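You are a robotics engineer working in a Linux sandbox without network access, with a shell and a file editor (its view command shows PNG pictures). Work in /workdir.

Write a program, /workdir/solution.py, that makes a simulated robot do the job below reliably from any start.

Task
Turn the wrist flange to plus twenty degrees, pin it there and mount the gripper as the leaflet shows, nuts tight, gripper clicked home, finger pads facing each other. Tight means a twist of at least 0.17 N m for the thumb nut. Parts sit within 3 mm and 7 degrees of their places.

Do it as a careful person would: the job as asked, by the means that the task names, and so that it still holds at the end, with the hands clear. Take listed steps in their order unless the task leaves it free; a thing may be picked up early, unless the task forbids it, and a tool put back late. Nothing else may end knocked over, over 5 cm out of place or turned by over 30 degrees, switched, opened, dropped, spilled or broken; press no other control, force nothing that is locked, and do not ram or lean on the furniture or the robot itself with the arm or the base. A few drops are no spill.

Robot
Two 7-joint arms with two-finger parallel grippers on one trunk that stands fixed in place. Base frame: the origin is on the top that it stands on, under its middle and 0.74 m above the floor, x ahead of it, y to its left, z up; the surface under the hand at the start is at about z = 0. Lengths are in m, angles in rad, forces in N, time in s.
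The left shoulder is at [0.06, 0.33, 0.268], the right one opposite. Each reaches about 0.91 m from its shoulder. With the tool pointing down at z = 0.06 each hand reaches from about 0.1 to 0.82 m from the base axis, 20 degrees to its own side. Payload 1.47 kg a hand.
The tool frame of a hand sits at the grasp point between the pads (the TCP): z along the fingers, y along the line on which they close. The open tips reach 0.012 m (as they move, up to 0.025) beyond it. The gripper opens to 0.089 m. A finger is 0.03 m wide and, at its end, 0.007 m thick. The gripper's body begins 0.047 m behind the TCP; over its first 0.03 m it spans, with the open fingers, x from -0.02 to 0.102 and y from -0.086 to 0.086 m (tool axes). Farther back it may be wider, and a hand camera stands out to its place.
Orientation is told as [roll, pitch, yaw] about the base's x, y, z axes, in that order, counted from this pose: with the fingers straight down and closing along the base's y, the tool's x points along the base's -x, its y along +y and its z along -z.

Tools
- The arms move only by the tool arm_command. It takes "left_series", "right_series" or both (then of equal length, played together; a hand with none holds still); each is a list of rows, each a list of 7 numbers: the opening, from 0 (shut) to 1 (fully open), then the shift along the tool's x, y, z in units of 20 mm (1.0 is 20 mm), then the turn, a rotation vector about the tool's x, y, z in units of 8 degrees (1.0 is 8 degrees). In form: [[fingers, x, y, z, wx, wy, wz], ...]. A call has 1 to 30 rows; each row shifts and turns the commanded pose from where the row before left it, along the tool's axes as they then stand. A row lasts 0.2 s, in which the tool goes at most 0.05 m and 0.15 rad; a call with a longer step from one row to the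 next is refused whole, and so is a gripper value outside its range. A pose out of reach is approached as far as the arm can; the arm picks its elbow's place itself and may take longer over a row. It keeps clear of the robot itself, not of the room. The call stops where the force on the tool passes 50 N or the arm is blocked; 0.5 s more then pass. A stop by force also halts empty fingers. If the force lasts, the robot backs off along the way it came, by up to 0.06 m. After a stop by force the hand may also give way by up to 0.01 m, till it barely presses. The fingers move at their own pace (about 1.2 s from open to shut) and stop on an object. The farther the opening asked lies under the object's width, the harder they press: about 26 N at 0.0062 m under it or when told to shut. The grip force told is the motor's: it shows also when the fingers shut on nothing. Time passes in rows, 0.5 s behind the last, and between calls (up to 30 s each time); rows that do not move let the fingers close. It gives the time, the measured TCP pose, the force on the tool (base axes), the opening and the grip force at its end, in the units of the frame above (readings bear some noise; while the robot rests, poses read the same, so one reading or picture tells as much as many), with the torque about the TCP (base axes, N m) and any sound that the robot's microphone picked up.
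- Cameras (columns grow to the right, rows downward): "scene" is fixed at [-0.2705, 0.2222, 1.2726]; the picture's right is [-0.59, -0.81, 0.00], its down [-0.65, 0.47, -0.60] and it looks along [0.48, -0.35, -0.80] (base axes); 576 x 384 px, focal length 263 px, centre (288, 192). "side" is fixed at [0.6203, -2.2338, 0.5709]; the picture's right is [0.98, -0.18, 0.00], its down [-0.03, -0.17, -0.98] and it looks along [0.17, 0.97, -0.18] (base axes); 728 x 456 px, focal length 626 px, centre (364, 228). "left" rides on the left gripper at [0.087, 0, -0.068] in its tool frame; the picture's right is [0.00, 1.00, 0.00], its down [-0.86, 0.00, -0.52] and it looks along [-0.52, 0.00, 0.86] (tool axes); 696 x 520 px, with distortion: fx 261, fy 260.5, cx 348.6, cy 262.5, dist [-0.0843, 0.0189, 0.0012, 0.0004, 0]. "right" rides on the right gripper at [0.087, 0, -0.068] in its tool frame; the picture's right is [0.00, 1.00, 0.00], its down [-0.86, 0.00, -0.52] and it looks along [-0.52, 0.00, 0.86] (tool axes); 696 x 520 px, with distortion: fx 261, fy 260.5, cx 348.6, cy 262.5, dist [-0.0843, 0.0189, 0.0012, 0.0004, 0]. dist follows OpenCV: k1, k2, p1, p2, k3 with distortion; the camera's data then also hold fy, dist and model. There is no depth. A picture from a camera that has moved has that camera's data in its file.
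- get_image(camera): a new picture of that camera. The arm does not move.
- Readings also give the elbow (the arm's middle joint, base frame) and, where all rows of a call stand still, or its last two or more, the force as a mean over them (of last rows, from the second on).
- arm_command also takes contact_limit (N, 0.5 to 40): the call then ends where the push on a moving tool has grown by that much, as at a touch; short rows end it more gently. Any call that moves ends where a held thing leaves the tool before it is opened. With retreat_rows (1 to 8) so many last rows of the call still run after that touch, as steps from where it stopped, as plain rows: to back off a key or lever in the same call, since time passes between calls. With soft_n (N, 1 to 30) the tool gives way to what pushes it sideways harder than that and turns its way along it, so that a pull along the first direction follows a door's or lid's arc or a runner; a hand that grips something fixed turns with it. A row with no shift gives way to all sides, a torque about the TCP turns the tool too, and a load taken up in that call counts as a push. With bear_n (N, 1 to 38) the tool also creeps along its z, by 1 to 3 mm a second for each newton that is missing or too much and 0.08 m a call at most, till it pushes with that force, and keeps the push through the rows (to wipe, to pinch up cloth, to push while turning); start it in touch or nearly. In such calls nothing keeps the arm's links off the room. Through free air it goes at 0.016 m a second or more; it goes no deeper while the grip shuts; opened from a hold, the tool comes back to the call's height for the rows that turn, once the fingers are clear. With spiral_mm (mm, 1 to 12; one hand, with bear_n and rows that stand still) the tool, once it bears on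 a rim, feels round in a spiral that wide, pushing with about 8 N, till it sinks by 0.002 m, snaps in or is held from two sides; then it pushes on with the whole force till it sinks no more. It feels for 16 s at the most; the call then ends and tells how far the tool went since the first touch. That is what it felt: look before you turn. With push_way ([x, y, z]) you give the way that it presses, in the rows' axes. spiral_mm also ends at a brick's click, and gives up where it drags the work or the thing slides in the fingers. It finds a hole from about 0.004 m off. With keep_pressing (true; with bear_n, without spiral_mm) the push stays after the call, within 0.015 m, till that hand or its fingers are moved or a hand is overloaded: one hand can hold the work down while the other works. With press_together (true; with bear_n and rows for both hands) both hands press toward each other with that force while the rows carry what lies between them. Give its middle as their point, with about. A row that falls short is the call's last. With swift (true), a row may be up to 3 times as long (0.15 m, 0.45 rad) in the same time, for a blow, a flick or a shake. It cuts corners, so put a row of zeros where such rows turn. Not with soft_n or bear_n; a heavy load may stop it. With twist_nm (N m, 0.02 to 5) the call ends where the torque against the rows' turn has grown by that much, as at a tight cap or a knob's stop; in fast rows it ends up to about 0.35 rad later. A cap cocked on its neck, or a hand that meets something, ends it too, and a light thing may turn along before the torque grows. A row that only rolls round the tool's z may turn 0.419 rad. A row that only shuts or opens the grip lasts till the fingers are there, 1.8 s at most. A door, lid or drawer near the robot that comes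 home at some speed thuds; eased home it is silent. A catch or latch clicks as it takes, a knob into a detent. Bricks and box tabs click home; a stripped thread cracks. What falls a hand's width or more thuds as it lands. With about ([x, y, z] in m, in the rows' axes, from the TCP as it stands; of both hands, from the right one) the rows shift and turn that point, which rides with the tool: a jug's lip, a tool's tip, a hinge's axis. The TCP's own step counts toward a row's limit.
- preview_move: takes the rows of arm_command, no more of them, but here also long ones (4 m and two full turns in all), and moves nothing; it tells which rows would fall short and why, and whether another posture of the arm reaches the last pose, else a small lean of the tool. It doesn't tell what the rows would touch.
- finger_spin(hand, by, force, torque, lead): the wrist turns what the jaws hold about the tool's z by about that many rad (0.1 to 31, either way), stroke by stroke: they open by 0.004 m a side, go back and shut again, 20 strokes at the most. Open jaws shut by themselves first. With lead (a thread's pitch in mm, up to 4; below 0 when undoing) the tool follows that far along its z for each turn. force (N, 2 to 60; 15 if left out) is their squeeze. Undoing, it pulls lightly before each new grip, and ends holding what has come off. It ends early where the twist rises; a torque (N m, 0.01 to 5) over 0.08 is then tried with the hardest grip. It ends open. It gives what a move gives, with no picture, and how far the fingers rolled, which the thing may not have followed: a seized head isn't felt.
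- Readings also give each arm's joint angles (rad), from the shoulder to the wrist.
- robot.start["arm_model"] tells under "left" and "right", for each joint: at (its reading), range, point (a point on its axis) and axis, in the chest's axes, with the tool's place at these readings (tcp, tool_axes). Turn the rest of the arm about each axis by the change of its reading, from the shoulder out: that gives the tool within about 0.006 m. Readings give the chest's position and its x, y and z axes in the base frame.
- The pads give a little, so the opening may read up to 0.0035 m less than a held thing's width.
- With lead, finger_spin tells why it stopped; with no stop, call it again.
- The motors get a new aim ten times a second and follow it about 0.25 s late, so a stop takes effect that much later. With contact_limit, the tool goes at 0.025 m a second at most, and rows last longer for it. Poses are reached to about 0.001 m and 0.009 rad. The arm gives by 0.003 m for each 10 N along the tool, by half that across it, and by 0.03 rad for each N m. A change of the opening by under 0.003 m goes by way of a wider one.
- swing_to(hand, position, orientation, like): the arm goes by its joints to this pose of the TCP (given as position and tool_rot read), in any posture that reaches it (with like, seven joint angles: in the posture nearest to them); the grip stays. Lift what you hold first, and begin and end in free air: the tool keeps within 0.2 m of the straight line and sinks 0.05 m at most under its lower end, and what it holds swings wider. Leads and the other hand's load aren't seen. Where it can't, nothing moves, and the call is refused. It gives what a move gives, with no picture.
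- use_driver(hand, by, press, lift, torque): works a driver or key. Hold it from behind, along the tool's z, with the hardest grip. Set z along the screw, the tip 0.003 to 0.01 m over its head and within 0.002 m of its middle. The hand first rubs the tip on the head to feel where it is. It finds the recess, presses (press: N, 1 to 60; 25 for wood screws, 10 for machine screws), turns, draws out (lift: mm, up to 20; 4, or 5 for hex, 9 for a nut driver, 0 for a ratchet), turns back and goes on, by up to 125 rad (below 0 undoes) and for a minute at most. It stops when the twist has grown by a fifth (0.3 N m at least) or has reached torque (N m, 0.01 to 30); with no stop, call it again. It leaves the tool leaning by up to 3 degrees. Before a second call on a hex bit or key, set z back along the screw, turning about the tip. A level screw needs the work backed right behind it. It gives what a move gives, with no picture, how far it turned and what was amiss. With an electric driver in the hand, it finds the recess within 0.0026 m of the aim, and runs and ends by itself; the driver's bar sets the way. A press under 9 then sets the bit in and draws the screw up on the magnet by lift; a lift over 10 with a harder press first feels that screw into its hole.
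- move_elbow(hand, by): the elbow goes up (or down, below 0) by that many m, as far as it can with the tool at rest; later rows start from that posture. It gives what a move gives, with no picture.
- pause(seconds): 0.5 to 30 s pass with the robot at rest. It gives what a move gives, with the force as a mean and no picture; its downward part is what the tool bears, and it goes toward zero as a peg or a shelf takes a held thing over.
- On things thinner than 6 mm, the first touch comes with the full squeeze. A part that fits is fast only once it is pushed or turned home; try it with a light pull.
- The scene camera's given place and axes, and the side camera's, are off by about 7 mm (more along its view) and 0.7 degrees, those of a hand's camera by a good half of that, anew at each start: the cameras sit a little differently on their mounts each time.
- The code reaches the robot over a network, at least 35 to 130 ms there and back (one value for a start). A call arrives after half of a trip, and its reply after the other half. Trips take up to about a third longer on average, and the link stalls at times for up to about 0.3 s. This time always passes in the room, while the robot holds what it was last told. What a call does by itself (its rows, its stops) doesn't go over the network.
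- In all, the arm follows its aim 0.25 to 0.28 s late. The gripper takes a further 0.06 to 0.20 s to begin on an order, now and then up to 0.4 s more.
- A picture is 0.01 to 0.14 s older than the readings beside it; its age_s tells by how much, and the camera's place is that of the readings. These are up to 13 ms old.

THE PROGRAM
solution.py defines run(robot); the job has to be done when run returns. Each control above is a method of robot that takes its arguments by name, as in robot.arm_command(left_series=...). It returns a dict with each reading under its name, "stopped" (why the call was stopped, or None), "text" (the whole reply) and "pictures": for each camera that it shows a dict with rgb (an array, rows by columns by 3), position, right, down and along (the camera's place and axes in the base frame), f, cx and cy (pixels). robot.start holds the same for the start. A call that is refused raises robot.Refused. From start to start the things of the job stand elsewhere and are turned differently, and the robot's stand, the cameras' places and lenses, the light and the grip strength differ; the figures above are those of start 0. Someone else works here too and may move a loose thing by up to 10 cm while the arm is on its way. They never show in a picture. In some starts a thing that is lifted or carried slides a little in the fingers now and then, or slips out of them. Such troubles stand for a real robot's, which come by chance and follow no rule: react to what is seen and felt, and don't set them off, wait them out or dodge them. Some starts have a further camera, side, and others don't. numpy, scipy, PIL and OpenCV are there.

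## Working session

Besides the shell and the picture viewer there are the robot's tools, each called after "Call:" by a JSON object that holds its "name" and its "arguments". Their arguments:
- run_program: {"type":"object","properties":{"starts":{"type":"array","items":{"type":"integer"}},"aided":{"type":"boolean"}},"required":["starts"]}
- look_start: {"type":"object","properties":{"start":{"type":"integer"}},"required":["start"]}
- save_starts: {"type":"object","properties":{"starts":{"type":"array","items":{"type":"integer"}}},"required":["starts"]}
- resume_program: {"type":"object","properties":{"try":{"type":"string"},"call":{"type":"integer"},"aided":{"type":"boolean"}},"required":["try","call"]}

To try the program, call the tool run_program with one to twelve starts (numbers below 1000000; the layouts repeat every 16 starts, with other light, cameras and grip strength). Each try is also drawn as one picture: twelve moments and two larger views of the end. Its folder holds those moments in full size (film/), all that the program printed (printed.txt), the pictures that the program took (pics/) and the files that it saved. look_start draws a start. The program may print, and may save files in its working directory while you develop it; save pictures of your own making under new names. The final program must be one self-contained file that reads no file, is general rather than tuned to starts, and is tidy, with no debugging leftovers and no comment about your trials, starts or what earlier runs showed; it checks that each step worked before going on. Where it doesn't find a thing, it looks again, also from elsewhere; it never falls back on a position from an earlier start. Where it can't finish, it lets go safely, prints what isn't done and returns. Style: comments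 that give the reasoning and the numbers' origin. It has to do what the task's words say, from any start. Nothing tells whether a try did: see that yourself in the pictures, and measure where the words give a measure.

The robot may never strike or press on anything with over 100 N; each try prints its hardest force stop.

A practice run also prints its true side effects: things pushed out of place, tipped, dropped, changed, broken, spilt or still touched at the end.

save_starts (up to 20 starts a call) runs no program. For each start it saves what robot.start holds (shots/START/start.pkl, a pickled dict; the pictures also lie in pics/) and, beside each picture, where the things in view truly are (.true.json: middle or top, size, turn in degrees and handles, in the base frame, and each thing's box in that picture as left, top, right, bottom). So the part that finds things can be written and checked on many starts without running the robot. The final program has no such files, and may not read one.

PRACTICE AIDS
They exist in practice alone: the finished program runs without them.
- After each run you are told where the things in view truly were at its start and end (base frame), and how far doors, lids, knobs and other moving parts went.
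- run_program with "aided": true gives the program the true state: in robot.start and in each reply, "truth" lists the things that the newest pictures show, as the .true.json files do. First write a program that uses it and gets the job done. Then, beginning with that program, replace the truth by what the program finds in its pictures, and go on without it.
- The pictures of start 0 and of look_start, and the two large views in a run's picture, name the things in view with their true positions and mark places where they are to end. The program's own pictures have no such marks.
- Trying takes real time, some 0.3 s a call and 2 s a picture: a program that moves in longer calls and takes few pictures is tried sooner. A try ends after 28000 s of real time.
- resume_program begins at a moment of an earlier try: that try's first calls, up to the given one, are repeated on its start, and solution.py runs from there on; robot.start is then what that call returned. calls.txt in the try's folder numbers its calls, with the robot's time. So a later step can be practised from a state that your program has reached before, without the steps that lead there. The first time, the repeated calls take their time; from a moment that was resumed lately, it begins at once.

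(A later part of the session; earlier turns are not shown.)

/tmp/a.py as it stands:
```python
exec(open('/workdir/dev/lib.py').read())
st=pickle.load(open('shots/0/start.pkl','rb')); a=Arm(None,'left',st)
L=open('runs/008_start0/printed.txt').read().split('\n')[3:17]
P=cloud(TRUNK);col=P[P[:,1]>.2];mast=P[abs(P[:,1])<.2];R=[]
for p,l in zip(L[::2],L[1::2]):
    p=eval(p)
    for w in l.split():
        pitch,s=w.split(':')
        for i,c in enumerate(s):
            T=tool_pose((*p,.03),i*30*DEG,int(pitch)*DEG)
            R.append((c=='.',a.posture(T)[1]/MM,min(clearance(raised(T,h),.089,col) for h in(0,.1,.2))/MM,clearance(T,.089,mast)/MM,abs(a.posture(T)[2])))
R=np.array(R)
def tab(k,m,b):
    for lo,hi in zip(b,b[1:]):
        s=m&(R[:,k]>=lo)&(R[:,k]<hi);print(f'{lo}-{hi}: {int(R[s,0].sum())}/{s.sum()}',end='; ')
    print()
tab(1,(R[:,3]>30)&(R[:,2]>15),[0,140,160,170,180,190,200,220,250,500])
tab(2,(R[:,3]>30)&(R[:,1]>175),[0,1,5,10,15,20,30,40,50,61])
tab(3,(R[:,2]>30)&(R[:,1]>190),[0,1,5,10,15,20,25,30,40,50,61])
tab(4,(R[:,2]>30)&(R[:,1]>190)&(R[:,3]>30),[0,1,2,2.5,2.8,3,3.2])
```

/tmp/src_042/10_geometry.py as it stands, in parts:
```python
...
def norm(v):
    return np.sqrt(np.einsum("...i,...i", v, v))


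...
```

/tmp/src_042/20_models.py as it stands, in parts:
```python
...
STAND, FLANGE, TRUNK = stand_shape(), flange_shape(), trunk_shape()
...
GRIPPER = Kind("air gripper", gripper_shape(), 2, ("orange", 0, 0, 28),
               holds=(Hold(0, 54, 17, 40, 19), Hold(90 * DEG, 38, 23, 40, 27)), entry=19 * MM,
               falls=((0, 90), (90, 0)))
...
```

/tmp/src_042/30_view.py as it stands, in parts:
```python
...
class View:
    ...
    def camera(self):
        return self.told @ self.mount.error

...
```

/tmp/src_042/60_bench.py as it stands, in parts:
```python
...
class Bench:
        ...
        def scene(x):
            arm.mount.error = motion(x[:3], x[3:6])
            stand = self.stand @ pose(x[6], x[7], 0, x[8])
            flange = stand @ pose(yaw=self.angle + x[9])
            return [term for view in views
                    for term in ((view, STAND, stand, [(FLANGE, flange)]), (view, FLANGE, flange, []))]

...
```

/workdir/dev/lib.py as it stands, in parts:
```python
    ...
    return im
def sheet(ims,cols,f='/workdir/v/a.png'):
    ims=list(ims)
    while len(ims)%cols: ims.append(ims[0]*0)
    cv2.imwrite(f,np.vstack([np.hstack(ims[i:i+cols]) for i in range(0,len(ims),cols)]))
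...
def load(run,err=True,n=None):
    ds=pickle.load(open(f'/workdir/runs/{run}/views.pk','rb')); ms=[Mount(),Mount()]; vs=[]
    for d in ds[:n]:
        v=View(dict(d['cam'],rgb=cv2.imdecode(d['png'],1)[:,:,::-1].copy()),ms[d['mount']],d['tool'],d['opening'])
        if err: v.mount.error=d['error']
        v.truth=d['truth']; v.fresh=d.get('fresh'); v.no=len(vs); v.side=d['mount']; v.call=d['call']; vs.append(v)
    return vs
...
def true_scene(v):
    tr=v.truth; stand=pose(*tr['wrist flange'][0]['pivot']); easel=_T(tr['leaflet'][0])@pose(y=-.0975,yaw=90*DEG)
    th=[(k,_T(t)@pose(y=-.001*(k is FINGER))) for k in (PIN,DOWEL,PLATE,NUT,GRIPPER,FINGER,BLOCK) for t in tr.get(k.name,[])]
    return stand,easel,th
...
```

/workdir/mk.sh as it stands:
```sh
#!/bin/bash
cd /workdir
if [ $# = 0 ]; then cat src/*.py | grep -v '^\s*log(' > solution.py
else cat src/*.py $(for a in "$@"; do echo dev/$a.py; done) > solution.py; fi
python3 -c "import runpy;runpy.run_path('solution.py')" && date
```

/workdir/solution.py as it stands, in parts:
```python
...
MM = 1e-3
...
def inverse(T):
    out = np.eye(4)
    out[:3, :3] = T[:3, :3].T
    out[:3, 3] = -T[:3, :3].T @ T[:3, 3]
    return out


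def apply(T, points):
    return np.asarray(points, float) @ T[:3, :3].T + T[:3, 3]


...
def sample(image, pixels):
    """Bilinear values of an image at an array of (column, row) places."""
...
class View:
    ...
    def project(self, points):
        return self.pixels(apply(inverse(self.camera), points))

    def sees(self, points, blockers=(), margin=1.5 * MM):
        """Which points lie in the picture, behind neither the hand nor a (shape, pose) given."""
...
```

Call:
{"name": "run_program", "arguments": {"starts": [81,82,83,84,85,86,87,88,89,90]}}

```text
start 81: the program ran to its end; ended at 1071 s after 366 calls; force stops 0; side effects: none; picture: runs/042_start81/film.png
truly, at the start (base frame, m): index pin middle [0.342, -0.041, 0.024], turned -143.0 degrees; dowel middle [0.265, 0.218, 0.033], turned -96.0 degrees; adapter plate middle [0.37, 0.226, 0.011], turned 168.0 degrees; gripper finger middle [0.34, -0.254, 0.024], turned -37.0 degrees; gripper finger middle [0.099, -0.058, 0.024], turned 134.0 degrees; thumb nut middle [0.359, -0.132, 0.01], turned 79.0 degrees; thumb nut middle [0.099, 0.015, 0.01], turned 83.0 degrees; air gripper middle [0.233, -0.079, 0.03], turned -99.0 degrees; leaflet middle [0.546, 0.019, 0.133], turned -90.0 degrees; wrist flange middle [0.227, 0.06, 0.102], turned to -0.0 degrees (shut -45.0, open 45.0); pin block middle [0.268, 0.238, 0.015], turned -96.0 degrees
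truly, at the end (base frame, m): index pin middle [0.177, 0.041, 0.109], turned -175.0 degrees; adapter plate middle [0.23, 0.06, 0.12], turned -71.0 degrees; gripper finger middle [0.215, 0.055, 0.195], turned -71.0 degrees; gripper finger middle [0.245, 0.066, 0.195], turned 110.0 degrees; thumb nut middle [0.241, 0.029, 0.13], turned 110.0 degrees; thumb nut middle [0.219, 0.091, 0.13], turned -171.0 degrees; air gripper middle [0.23, 0.06, 0.151], turned -71.0 degrees
truly, parts that move: wrist flange turns from -45 (shut) to 45 (open) degrees: -0 at the start, -0 to 20.9 on the way, 19.4 at the end
Setback: the gripper finger had to be set down for another grip.
Setback: the right arm did not get through (stopped in row 23 (right hand): the held thing left the tool; the commanded pose is now the measured one).
Setback: the gripper finger had to be set down for another grip.
The gripper is mounted.

start 82: the program ran to its end; ended at 1090 s after 382 calls; force stops 0; side effects: none; picture: runs/042_start82/film.png
truly, at the start (base frame, m): index pin middle [0.278, -0.03, 0.024], turned -15.0 degrees; dowel middle [0.344, 0.259, 0.033], turned -119.0 degrees; adapter plate middle [0.425, 0.123, 0.011], turned 116.0 degrees; gripper finger middle [0.201, -0.156, 0.024], turned -41.0 degrees; gripper finger middle [0.216, -0.044, 0.024], turned 11.0 degrees; thumb nut middle [0.295, -0.183, 0.01], turned 71.0 degrees; thumb nut middle [0.22, 0.005, 0.01], turned 136.0 degrees; air gripper middle [0.268, -0.275, 0.03], turned -64.0 degrees; wrist flange middle [0.277, 0.11, 0.102], turned to -0.0 degrees (shut -45.0, open 45.0); pin block middle [0.353, 0.276, 0.015], turned -119.0 degrees; leaflet middle [0.595, 0.148, 0.133], turned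 -90.0 degrees
truly, at the end (base frame, m): index pin middle [0.227, 0.091, 0.109], turned -24.0 degrees; adapter plate middle [0.28, 0.11, 0.12], turned -70.0 degrees; gripper finger middle [0.266, 0.105, 0.195], turned -68.0 degrees; gripper finger middle [0.295, 0.116, 0.195], turned 113.0 degrees; thumb nut middle [0.291, 0.079, 0.13], turned -64.0 degrees; thumb nut middle [0.269, 0.141, 0.13], turned 151.0 degrees; air gripper middle [0.28, 0.11, 0.151], turned 111.0 degrees
truly, parts that move: wrist flange turns from -45 (shut) to 45 (open) degrees: -0 at the start, -1.4 to 20.7 on the way, 19.9 at the end
Setback: the right arm did not get through (stopped in row 18 (right hand): the held thing left the tool; the commanded pose is now the measured one).
Setback: the thumb nut had to be set down for another grip.
Setback: the right arm did not get through (stopped in row 10 (right hand): the held thing left the tool; the commanded pose is now the measured one).
The gripper is mounted.

start 83: the program ran to its end; ended at 1094 s after 370 calls; force stops 0; side effects: none; picture: runs/042_start83/film.png
truly, at the start (base frame, m): index pin middle [0.135, 0.218, 0.024], turned -48.0 degrees; dowel middle [0.306, 0.167, 0.033], turned -105.0 degrees; adapter plate middle [0.086, 0.082, 0.011], turned -74.0 degrees; gripper finger middle [0.168, -0.238, 0.024], turned 173.0 degrees; gripper finger middle [0.391, -0.202, 0.024], turned 167.0 degrees; thumb nut middle [0.325, -0.056, 0.01], turned 167.0 degrees; thumb nut middle [0.118, -0.209, 0.01], turned -132.0 degrees; air gripper middle [0.252, -0.225, 0.03], turned -173.0 degrees; leaflet middle [0.531, 0.143, 0.133], turned -99.0 degrees; pin block middle [0.311, 0.186,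 0.015], turned -105.0 degrees; wrist flange middle [0.227, 0.01, 0.102], turned to -0.0 degrees (shut -45.0, open 45.0)
truly, at the end (base frame, m): index pin middle [0.177, -0.009, 0.109], turned -84.0 degrees; dowel middle [0.243, 0.015, 0.11], turned -127.0 degrees; adapter plate middle [0.229, 0.01, 0.12], turned -71.0 degrees; gripper finger middle [0.214, 0.005, 0.195], turned -69.0 degrees; gripper finger middle [0.244, 0.015, 0.195], turned 110.0 degrees; thumb nut middle [0.241, -0.021, 0.13], turned -127.0 degrees; thumb nut middle [0.219, 0.041, 0.13], turned 61.0 degrees; air gripper middle [0.229, 0.01, 0.151], turned -70.0 degrees
truly, parts that move: wrist flange turns from -45 (shut) to 45 (open) degrees: -0 at the start, -0.3 to 20.7 on the way, 19.3 at the end
Setback: the left arm did not get through (stopped in row 20 (left hand): the held thing left the tool; the commanded pose is now the measured one).
Setback: the index pin had to be set down for another grip.
The gripper is mounted.

start 84: the program ran to its end; ended at 875 s after 261 calls; force stops 0; side effects: none; picture: runs/042_start84/film.png
truly, at the start (base frame, m): index pin middle [0.367, 0.164, 0.024], turned 81.0 degrees; adapter plate middle [0.282, 0.2, 0.011], turned 2.0 degrees; gripper finger middle [0.255, -0.08, 0.024], turned -33.0 degrees; gripper finger middle [0.283, -0.154, 0.024], turned -171.0 degrees; thumb nut middle [0.066, 0.173, 0.01], turned 36.0 degrees; thumb nut middle [0.315, -0.064, 0.01], turned -176.0 degrees; air gripper middle [0.377, 0.026, 0.03], turned 29.0 degrees; wrist flange middle [0.227, 0.01, 0.102], turned to -0.0 degrees (shut -45.0, open 45.0); leaflet middle [0.538, 0.014, 0.133], turned -89.0 degrees
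truly, at the end (base frame, m): index pin middle [0.177, -0.009, 0.109], turned 37.0 degrees; adapter plate middle [0.231, 0.01, 0.12], turned -70.0 degrees; gripper finger middle [0.245, 0.015, 0.195], turned 110.0 degrees; gripper finger middle [0.216, 0.004, 0.195], turned -70.0 degrees; thumb nut middle [0.219, 0.041, 0.13], turned 33.0 degrees; thumb nut middle [0.241, -0.021, 0.13], turned -97.0 degrees; air gripper middle [0.231, 0.01, 0.151], turned -69.0 degrees
truly, parts that move: wrist flange turns from -45 (shut) to 45 (open) degrees: -0 at the start, -0 to 20.7 on the way, 20.3 at the end
The gripper is mounted.

start 85: the program ran to its end; ended at 973 s after 328 calls; force stops 0; side effects: none; picture: runs/042_start85/film.png
truly, at the start (base frame, m): index pin middle [0.368, 0.178, 0.024], turned 86.0 degrees; dowel middle [0.271, 0.183, 0.033], turned -96.0 degrees; adapter plate middle [0.34, 0.317, 0.011], turned 94.0 degrees; gripper finger middle [0.27, -0.199, 0.024], turned 169.0 degrees; gripper finger middle [0.402, -0.113, 0.024], turned 164.0 degrees; thumb nut middle [0.083, 0.063, 0.01], turned 11.0 degrees; thumb nut middle [0.12, 0.11, 0.01], turned 159.0 degrees; air gripper middle [0.362, 0.059, 0.03], turned -61.0 degrees; leaflet middle [0.546, 0.096, 0.133], turned -92.0 degrees; wrist flange middle [0.227, 0.06, 0.102], turned to -0.0 degrees (shut -45.0, open 45.0); pin block middle [0.274, 0.203, 0.015], turned -96.0 degrees
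truly, at the end (base frame, m): index pin middle [0.178, 0.04, 0.109], turned 64.0 degrees; adapter plate middle [0.23, 0.06, 0.12], turned -70.0 degrees; gripper finger middle [0.244, 0.066, 0.195], turned 111.0 degrees; gripper finger middle [0.215, 0.055, 0.195], turned -69.0 degrees; thumb nut middle [0.242, 0.029, 0.13], turned 73.0 degrees; thumb nut middle [0.218, 0.091, 0.13], turned -88.0 degrees; air gripper middle [0.23, 0.06, 0.151], turned -69.0 degrees
truly, parts that move: wrist flange turns from -45 (shut) to 45 (open) degrees: -0 at the start, -0 to 20.8 on the way, 20.6 at the end
Setback: things have moved round the adapter plate.
The gripper is mounted.

start 86: the program ran to its end; ended at 812 s after 265 calls; force stops 0; side effects: none; picture: runs/042_start86/film.png
truly, at the start (base frame, m): index pin middle [0.376, 0.074, 0.024], turned -63.0 degrees; dowel middle [0.304, 0.257, 0.033], turned -56.0 degrees; adapter plate middle [0.305, -0.048, 0.011], turned -128.0 degrees; gripper finger middle [0.45, -0.072, 0.024], turned 120.0 degrees; gripper finger middle [0.204, -0.039, 0.024], turned -77.0 degrees; thumb nut middle [0.436, 0.271, 0.01], turned -89.0 degrees; thumb nut middle [0.111, -0.084, 0.01], turned 109.0 degrees; air gripper middle [0.412, 0.196, 0.03], turned 147.0 degrees; wrist flange middle [0.277, 0.11, 0.102], turned to -0.0 degrees (shut -45.0, open 45.0); leaflet middle [0.592, 0.161, 0.133], turned -86.0 degrees; pin block middle [0.293, 0.273, 0.015], turned -56.0 degrees
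truly, at the end (base frame, m): index pin middle [0.227, 0.091, 0.109], turned -83.0 degrees; adapter plate middle [0.281, 0.11, 0.12], turned -70.0 degrees; gripper finger middle [0.295, 0.115, 0.195], turned 110.0 degrees; gripper finger middle [0.266, 0.104, 0.195], turned -70.0 degrees; thumb nut middle [0.292, 0.079, 0.13], turned 141.0 degrees; thumb nut middle [0.269, 0.141, 0.13], turned 127.0 degrees; air gripper middle [0.281, 0.11, 0.151], turned 110.0 degrees
truly, parts that move: wrist flange turns from -45 (shut) to 45 (open) degrees: -0 at the start, -0 to 22 on the way, 20.4 at the end
The gripper is mounted.

start 87: the program ran to its end; ended at 839 s after 269 calls; force stops 0; side effects: none; picture: runs/042_start87/film.png
truly, at the start (base frame, m): index pin middle [0.304, 0.018, 0.024], turned -122.0 degrees; dowel middle [0.14, 0.042, 0.033], turned -90.0 degrees; adapter plate middle [0.34, 0.124, 0.011], turned 179.0 degrees; gripper finger middle [0.361, -0.158, 0.024], turned 69.0 degrees; gripper finger middle [0.123, -0.16, 0.024], turned -99.0 degrees; thumb nut middle [0.265, -0.396, 0.01], turned 138.0 degrees; thumb nut middle [0.247, -0.222, 0.01], turned -165.0 degrees; air gripper middle [0.196, -0.287, 0.03], turned 157.0 degrees; wrist flange middle [0.227, -0.09, 0.102], turned to -0.0 degrees (shut -45.0, open 45.0); leaflet middle [0.516, -0.214, 0.133], turned -85.0 degrees; pin block middle [0.14, 0.062, 0.015], turned -90.0 degrees
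truly, at the end (base frame, m): index pin middle [0.177, -0.109, 0.109], turned -116.0 degrees; dowel middle [0.243, -0.085, 0.11], turned -119.0 degrees; adapter plate middle [0.229, -0.09, 0.12], turned -70.0 degrees; gripper finger middle [0.244, -0.085, 0.195], turned 110.0 degrees; gripper finger middle [0.215, -0.095, 0.195], turned -70.0 degrees; thumb nut middle [0.241, -0.121, 0.13], turned -135.0 degrees; thumb nut middle [0.219, -0.059, 0.13], turned -134.0 degrees; air gripper middle [0.229, -0.09, 0.151], turned 110.0 degrees
truly, parts that move: wrist flange turns from -45 (shut) to 45 (open) degrees: -0 at the start, -0.4 to 20.8 on the way, 20.1 at the end
The gripper is mounted.

start 88: the program ran to its end; ended at 1107 s after 366 calls; force stops 0; side effects: none; picture: runs/042_start88/film.png
truly, at the start (base frame, m): index pin middle [0.326, -0.014, 0.024], turned -152.0 degrees; dowel middle [0.151, 0.167, 0.033], turned -70.0 degrees; adapter plate middle [0.296, 0.238, 0.011], turned -8.0 degrees; gripper finger middle [0.205, -0.293, 0.024], turned 165.0 degrees; gripper finger middle [0.258, -0.205, 0.024], turned 59.0 degrees; thumb nut middle [0.348, -0.064, 0.01], turned -92.0 degrees; thumb nut middle [0.12, 0.017, 0.01], turned -120.0 degrees; air gripper middle [0.018, -0.16, 0.03], turned 55.0 degrees; wrist flange middle [0.227, 0.01, 0.102], turned to -0.0 degrees (shut -45.0, open 45.0); leaflet middle [0.543, 0.103, 0.133], turned -90.0 degrees; pin block middle [0.145, 0.186, 0.015], turned -70.0 degrees
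truly, at the end (base frame, m): index pin middle [0.177, -0.009, 0.109], turned -105.0 degrees; adapter plate middle [0.23, 0.009, 0.12], turned -70.0 degrees; gripper finger middle [0.215, 0.004, 0.195], turned -70.0 degrees; gripper finger middle [0.245, 0.015, 0.195], turned 110.0 degrees; thumb nut middle [0.241, -0.021, 0.13], turned -40.0 degrees; thumb nut middle [0.219, 0.041, 0.13], turned -5.0 degrees; air gripper middle [0.23, 0.009, 0.151], turned 110.0 degrees
truly, parts that move: wrist flange turns from -45 (shut) to 45 (open) degrees: -0 at the start, -0.1 to 20.7 on the way, 19.5 at the end
Setback: things have moved round the adapter plate.
Setback: the right arm did not get through (stopped in row 17 (right hand): the held thing left the tool; the commanded pose is now the measured one).
The gripper is mounted.

start 89: the program ran to its end; ended at 931 s after 297 calls; force stops 0; side effects: none; picture: runs/042_start89/film.png
truly, at the start (base frame, m): index pin middle [0.378, 0.277, 0.024], turned -42.0 degrees; dowel middle [0.174, 0.188, 0.033], turned -123.0 degrees; adapter plate middle [0.384, 0.15, 0.011], turned 51.0 degrees; gripper finger middle [0.385, -0.135, 0.024], turned 77.0 degrees; gripper finger middle [0.317, -0.139, 0.024], turned 104.0 degrees; thumb nut middle [0.139, 0.118, 0.01], turned -142.0 degrees; thumb nut middle [0.238, -0.095, 0.01], turned 27.0 degrees; air gripper middle [0.162, -0.252, 0.03], turned 86.0 degrees; wrist flange middle [0.277, 0.01, 0.102], turned to -0.0 degrees (shut -45.0, open 45.0); leaflet middle [0.604, 0.01, 0.133], turned -90.0 degrees; pin block middle [0.185, 0.205, 0.015], turned -123.0 degrees
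truly, at the end (base frame, m): index pin middle [0.227, -0.009, 0.109], turned -106.0 degrees; dowel middle [0.293, 0.015, 0.11], turned -69.0 degrees; adapter plate middle [0.28, 0.01, 0.12], turned -71.0 degrees; gripper finger middle [0.265, 0.004, 0.195], turned -70.0 degrees; gripper finger middle [0.295, 0.015, 0.195], turned 110.0 degrees; thumb nut middle [0.291, -0.021, 0.13], turned -121.0 degrees; thumb nut middle [0.269, 0.041, 0.13], turned 24.0 degrees; air gripper middle [0.28, 0.01, 0.151], turned -70.0 degrees
truly, parts that move: wrist flange turns from -45 (shut) to 45 (open) degrees: -0 at the start, -0.5 to 20.3 on the way, 19.6 at the end
Setback: the thumb nut has moved.
The gripper is mounted.

start 90: the program ran to its end; ended at 793 s after 259 calls; force stops 0; side effects: none; picture: runs/042_start90/film.png
truly, at the start (base frame, m): index pin middle [0.471, 0.174, 0.024], turned -70.0 degrees; adapter plate middle [0.315, 0.173, 0.011], turned 77.0 degrees; gripper finger middle [0.29, -0.406, 0.024], turned -64.0 degrees; gripper finger middle [0.368, -0.122, 0.024], turned 10.0 degrees; thumb nut middle [0.391, 0.075, 0.01], turned -23.0 degrees; air gripper middle [0.446, 0.044, 0.03], turned -174.0 degrees; wrist flange middle [0.277, 0.01, 0.102], turned to -0.0 degrees (shut -45.0, open 45.0); leaflet middle [0.612, 0.125, 0.133], turned -91.0 degrees; pin block middle [0.125, 0.112, 0.015], turned -91.0 degrees
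truly, at the end (base frame, m): index pin middle [0.227, -0.009, 0.109], turned -82.0 degrees; adapter plate middle [0.28, 0.01, 0.12], turned -70.0 degrees; gripper finger middle [0.265, 0.005, 0.195], turned -69.0 degrees; gripper finger middle [0.295, 0.016, 0.195], turned 111.0 degrees; thumb nut middle [0.268, 0.041, 0.13], turned -80.0 degrees; thumb nut middle [0.292, -0.021, 0.13], turned -176.0 degrees; air gripper middle [0.28, 0.01, 0.151], turned 111.0 degrees
truly, parts that move: wrist flange turns from -45 (shut) to 45 (open) degrees: -0 at the start, -0 to 20.7 on the way, 20.5 at the end
The gripper is mounted.
```

View /workdir/runs/042_start82/film.png

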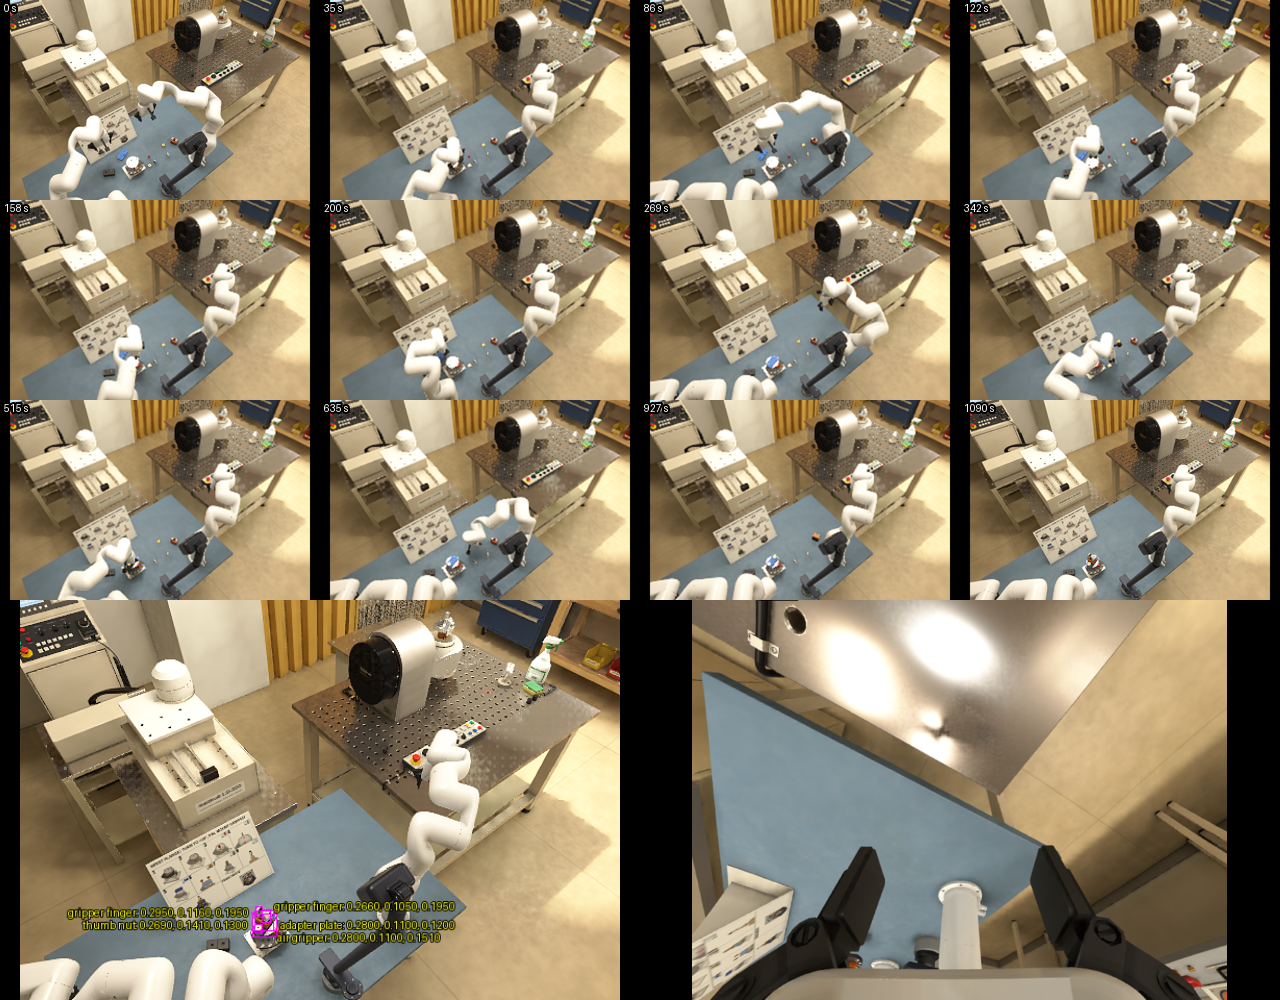

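```bash
cd /workdir; cp solution.py /tmp/solution_042.py; ls v | head -30; cat > /tmp/x.py <<'E'
exec(open('/workdir/dev/lib.py').read())
vs=load('037_start1607',n=18); stand,easel,th=true_scene(vs[-1]); best=None
u,w=np.meshgrid(np.linspace(210,-210,1400),np.linspace(1,0,1000))
P=apply(easel,np.stack([149*w,u,265*w],-1)*MM)
ims=[];ws=[]
for v in vs:
    loc=apply(inverse(v.camera),P); px=v.project(P); ok=v.sees(P[::10,::10].reshape(-1,3)).reshape(100,140).repeat(10,0).repeat(10,1)&(loc[...,2]>.03)
    g=np.abs(np.cross(np.gradient(px,axis=0),np.gradient(px,axis=1)))
    ims.append(sample(v.raw,px)); ws.append(g*ok)
i=np.argmax(ws,0); im=np.take_along_axis(np.array(ims),i[None,...,None],0)[0]
cv2.imwrite('/workdir/v/a.png',im[:,:,::-1])
E
python3 /tmp/x.py 2>/dev/null
```

```text
a.png
all_right.jpg
all_scene.jpg
b.png
c.png
l1.png
l2.png
```

View /workdir/v/a.png

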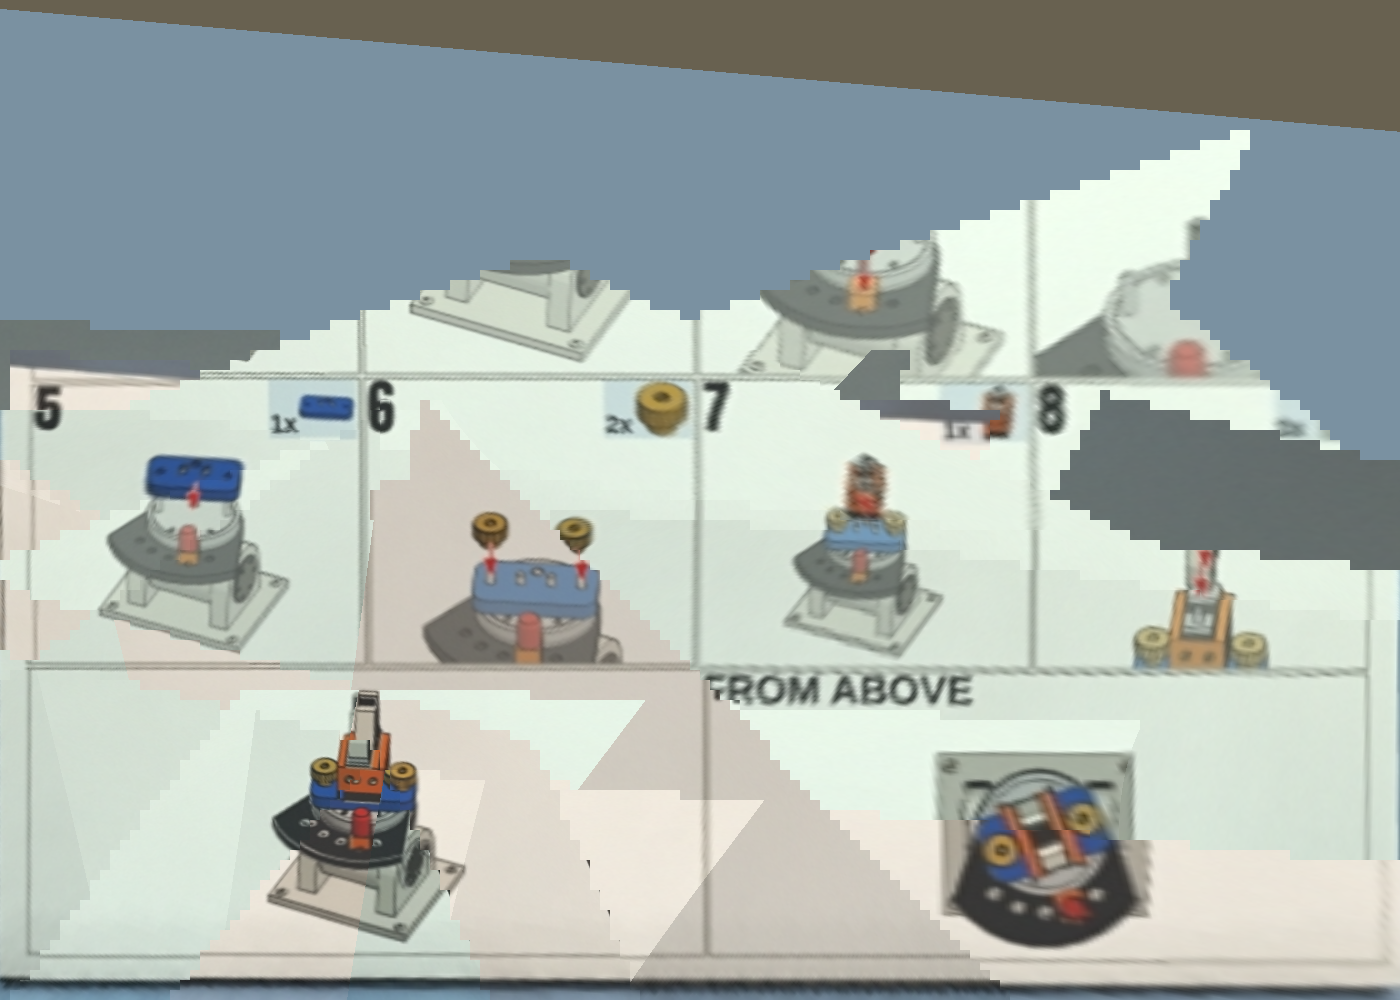

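```bash
cd /workdir; python3 - <<'E'
import json,glob
d=json.load(open(glob.glob('shots/7/pics/*scene.true.json')[0]))
d=d if isinstance(d,list) else d.get('things',d)
for t in d:
    if t['name'] in('air gripper','adapter plate'): print(t)
E
cat > /tmp/x.py <<'E'
exec(open('/workdir/dev/lib.py').read())
ims={1:[],-1:[]}
for run in ('037_start1607','037_start1609','037_start1600','037_start1606'):
  vs=load(run,n=18); stand,easel,th=true_scene(vs[-1]); T=[T for k,T in th if k is GRIPPER][0]; c=apply(T,(0,0,.028))
  for v in vs:
    e=apply(inverse(T),v.camera[:3,3])-(0,0,.028)
    if not v.sees(c[None],[(STAND,stand)])[0]: continue
    p=v.project(c[None])[0]; r=.05*v.focal[0]/norm(e); k=150/r
    im=cv2.warpAffine(((v.raw[:,:,::-1]/255.)**.7*255).astype(np.uint8),np.array([[k,0,150-k*p[0]],[0,k,150-k*p[1]]]),(300,300),flags=cv2.INTER_CUBIC)
    s=int(np.sign(e[1])); cv2.putText(im,'%s side %+d'%(run[-4:],s),(3,14),0,.5,(0,255,255),1); ims[s].append((abs(e[1])/norm(e)**2,im))
sheet([im for s in (1,-1) for _,im in sorted(ims[s],key=first)[-4:]],4)
E
python3 /tmp/x.py
```

```text
{'name': 'adapter plate', 'centre': [0.34, 0.124, 0.011], 'size': [0.09, 0.048, 0.021], 'yaw': 179.0, 'tilt': 0, 'foot_top_z': [0.0, 0.021], 'box': [175, 301, 200, 328]}
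{'name': 'air gripper', 'centre': [0.196, -0.287, 0.03], 'size': [0.038, 0.054, 0.06], 'yaw': 157.0, 'tilt': 0, 'foot_top_z': [0.0, 0.06], 'box': [303, 262, 321, 281]}
```

View /workdir/v/a.png

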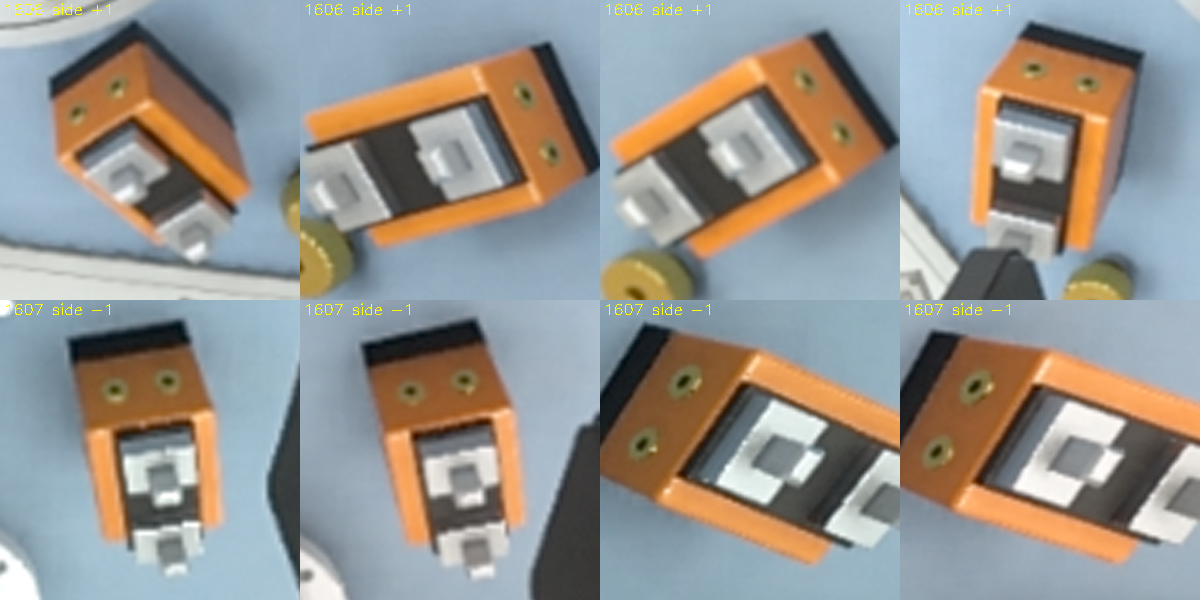

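```bash
cd /workdir; sed -i 's/_SEED=1/_SEED=2/' dev/tip.py; ./mk.sh debug tip
```

```text
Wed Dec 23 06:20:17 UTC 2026
```

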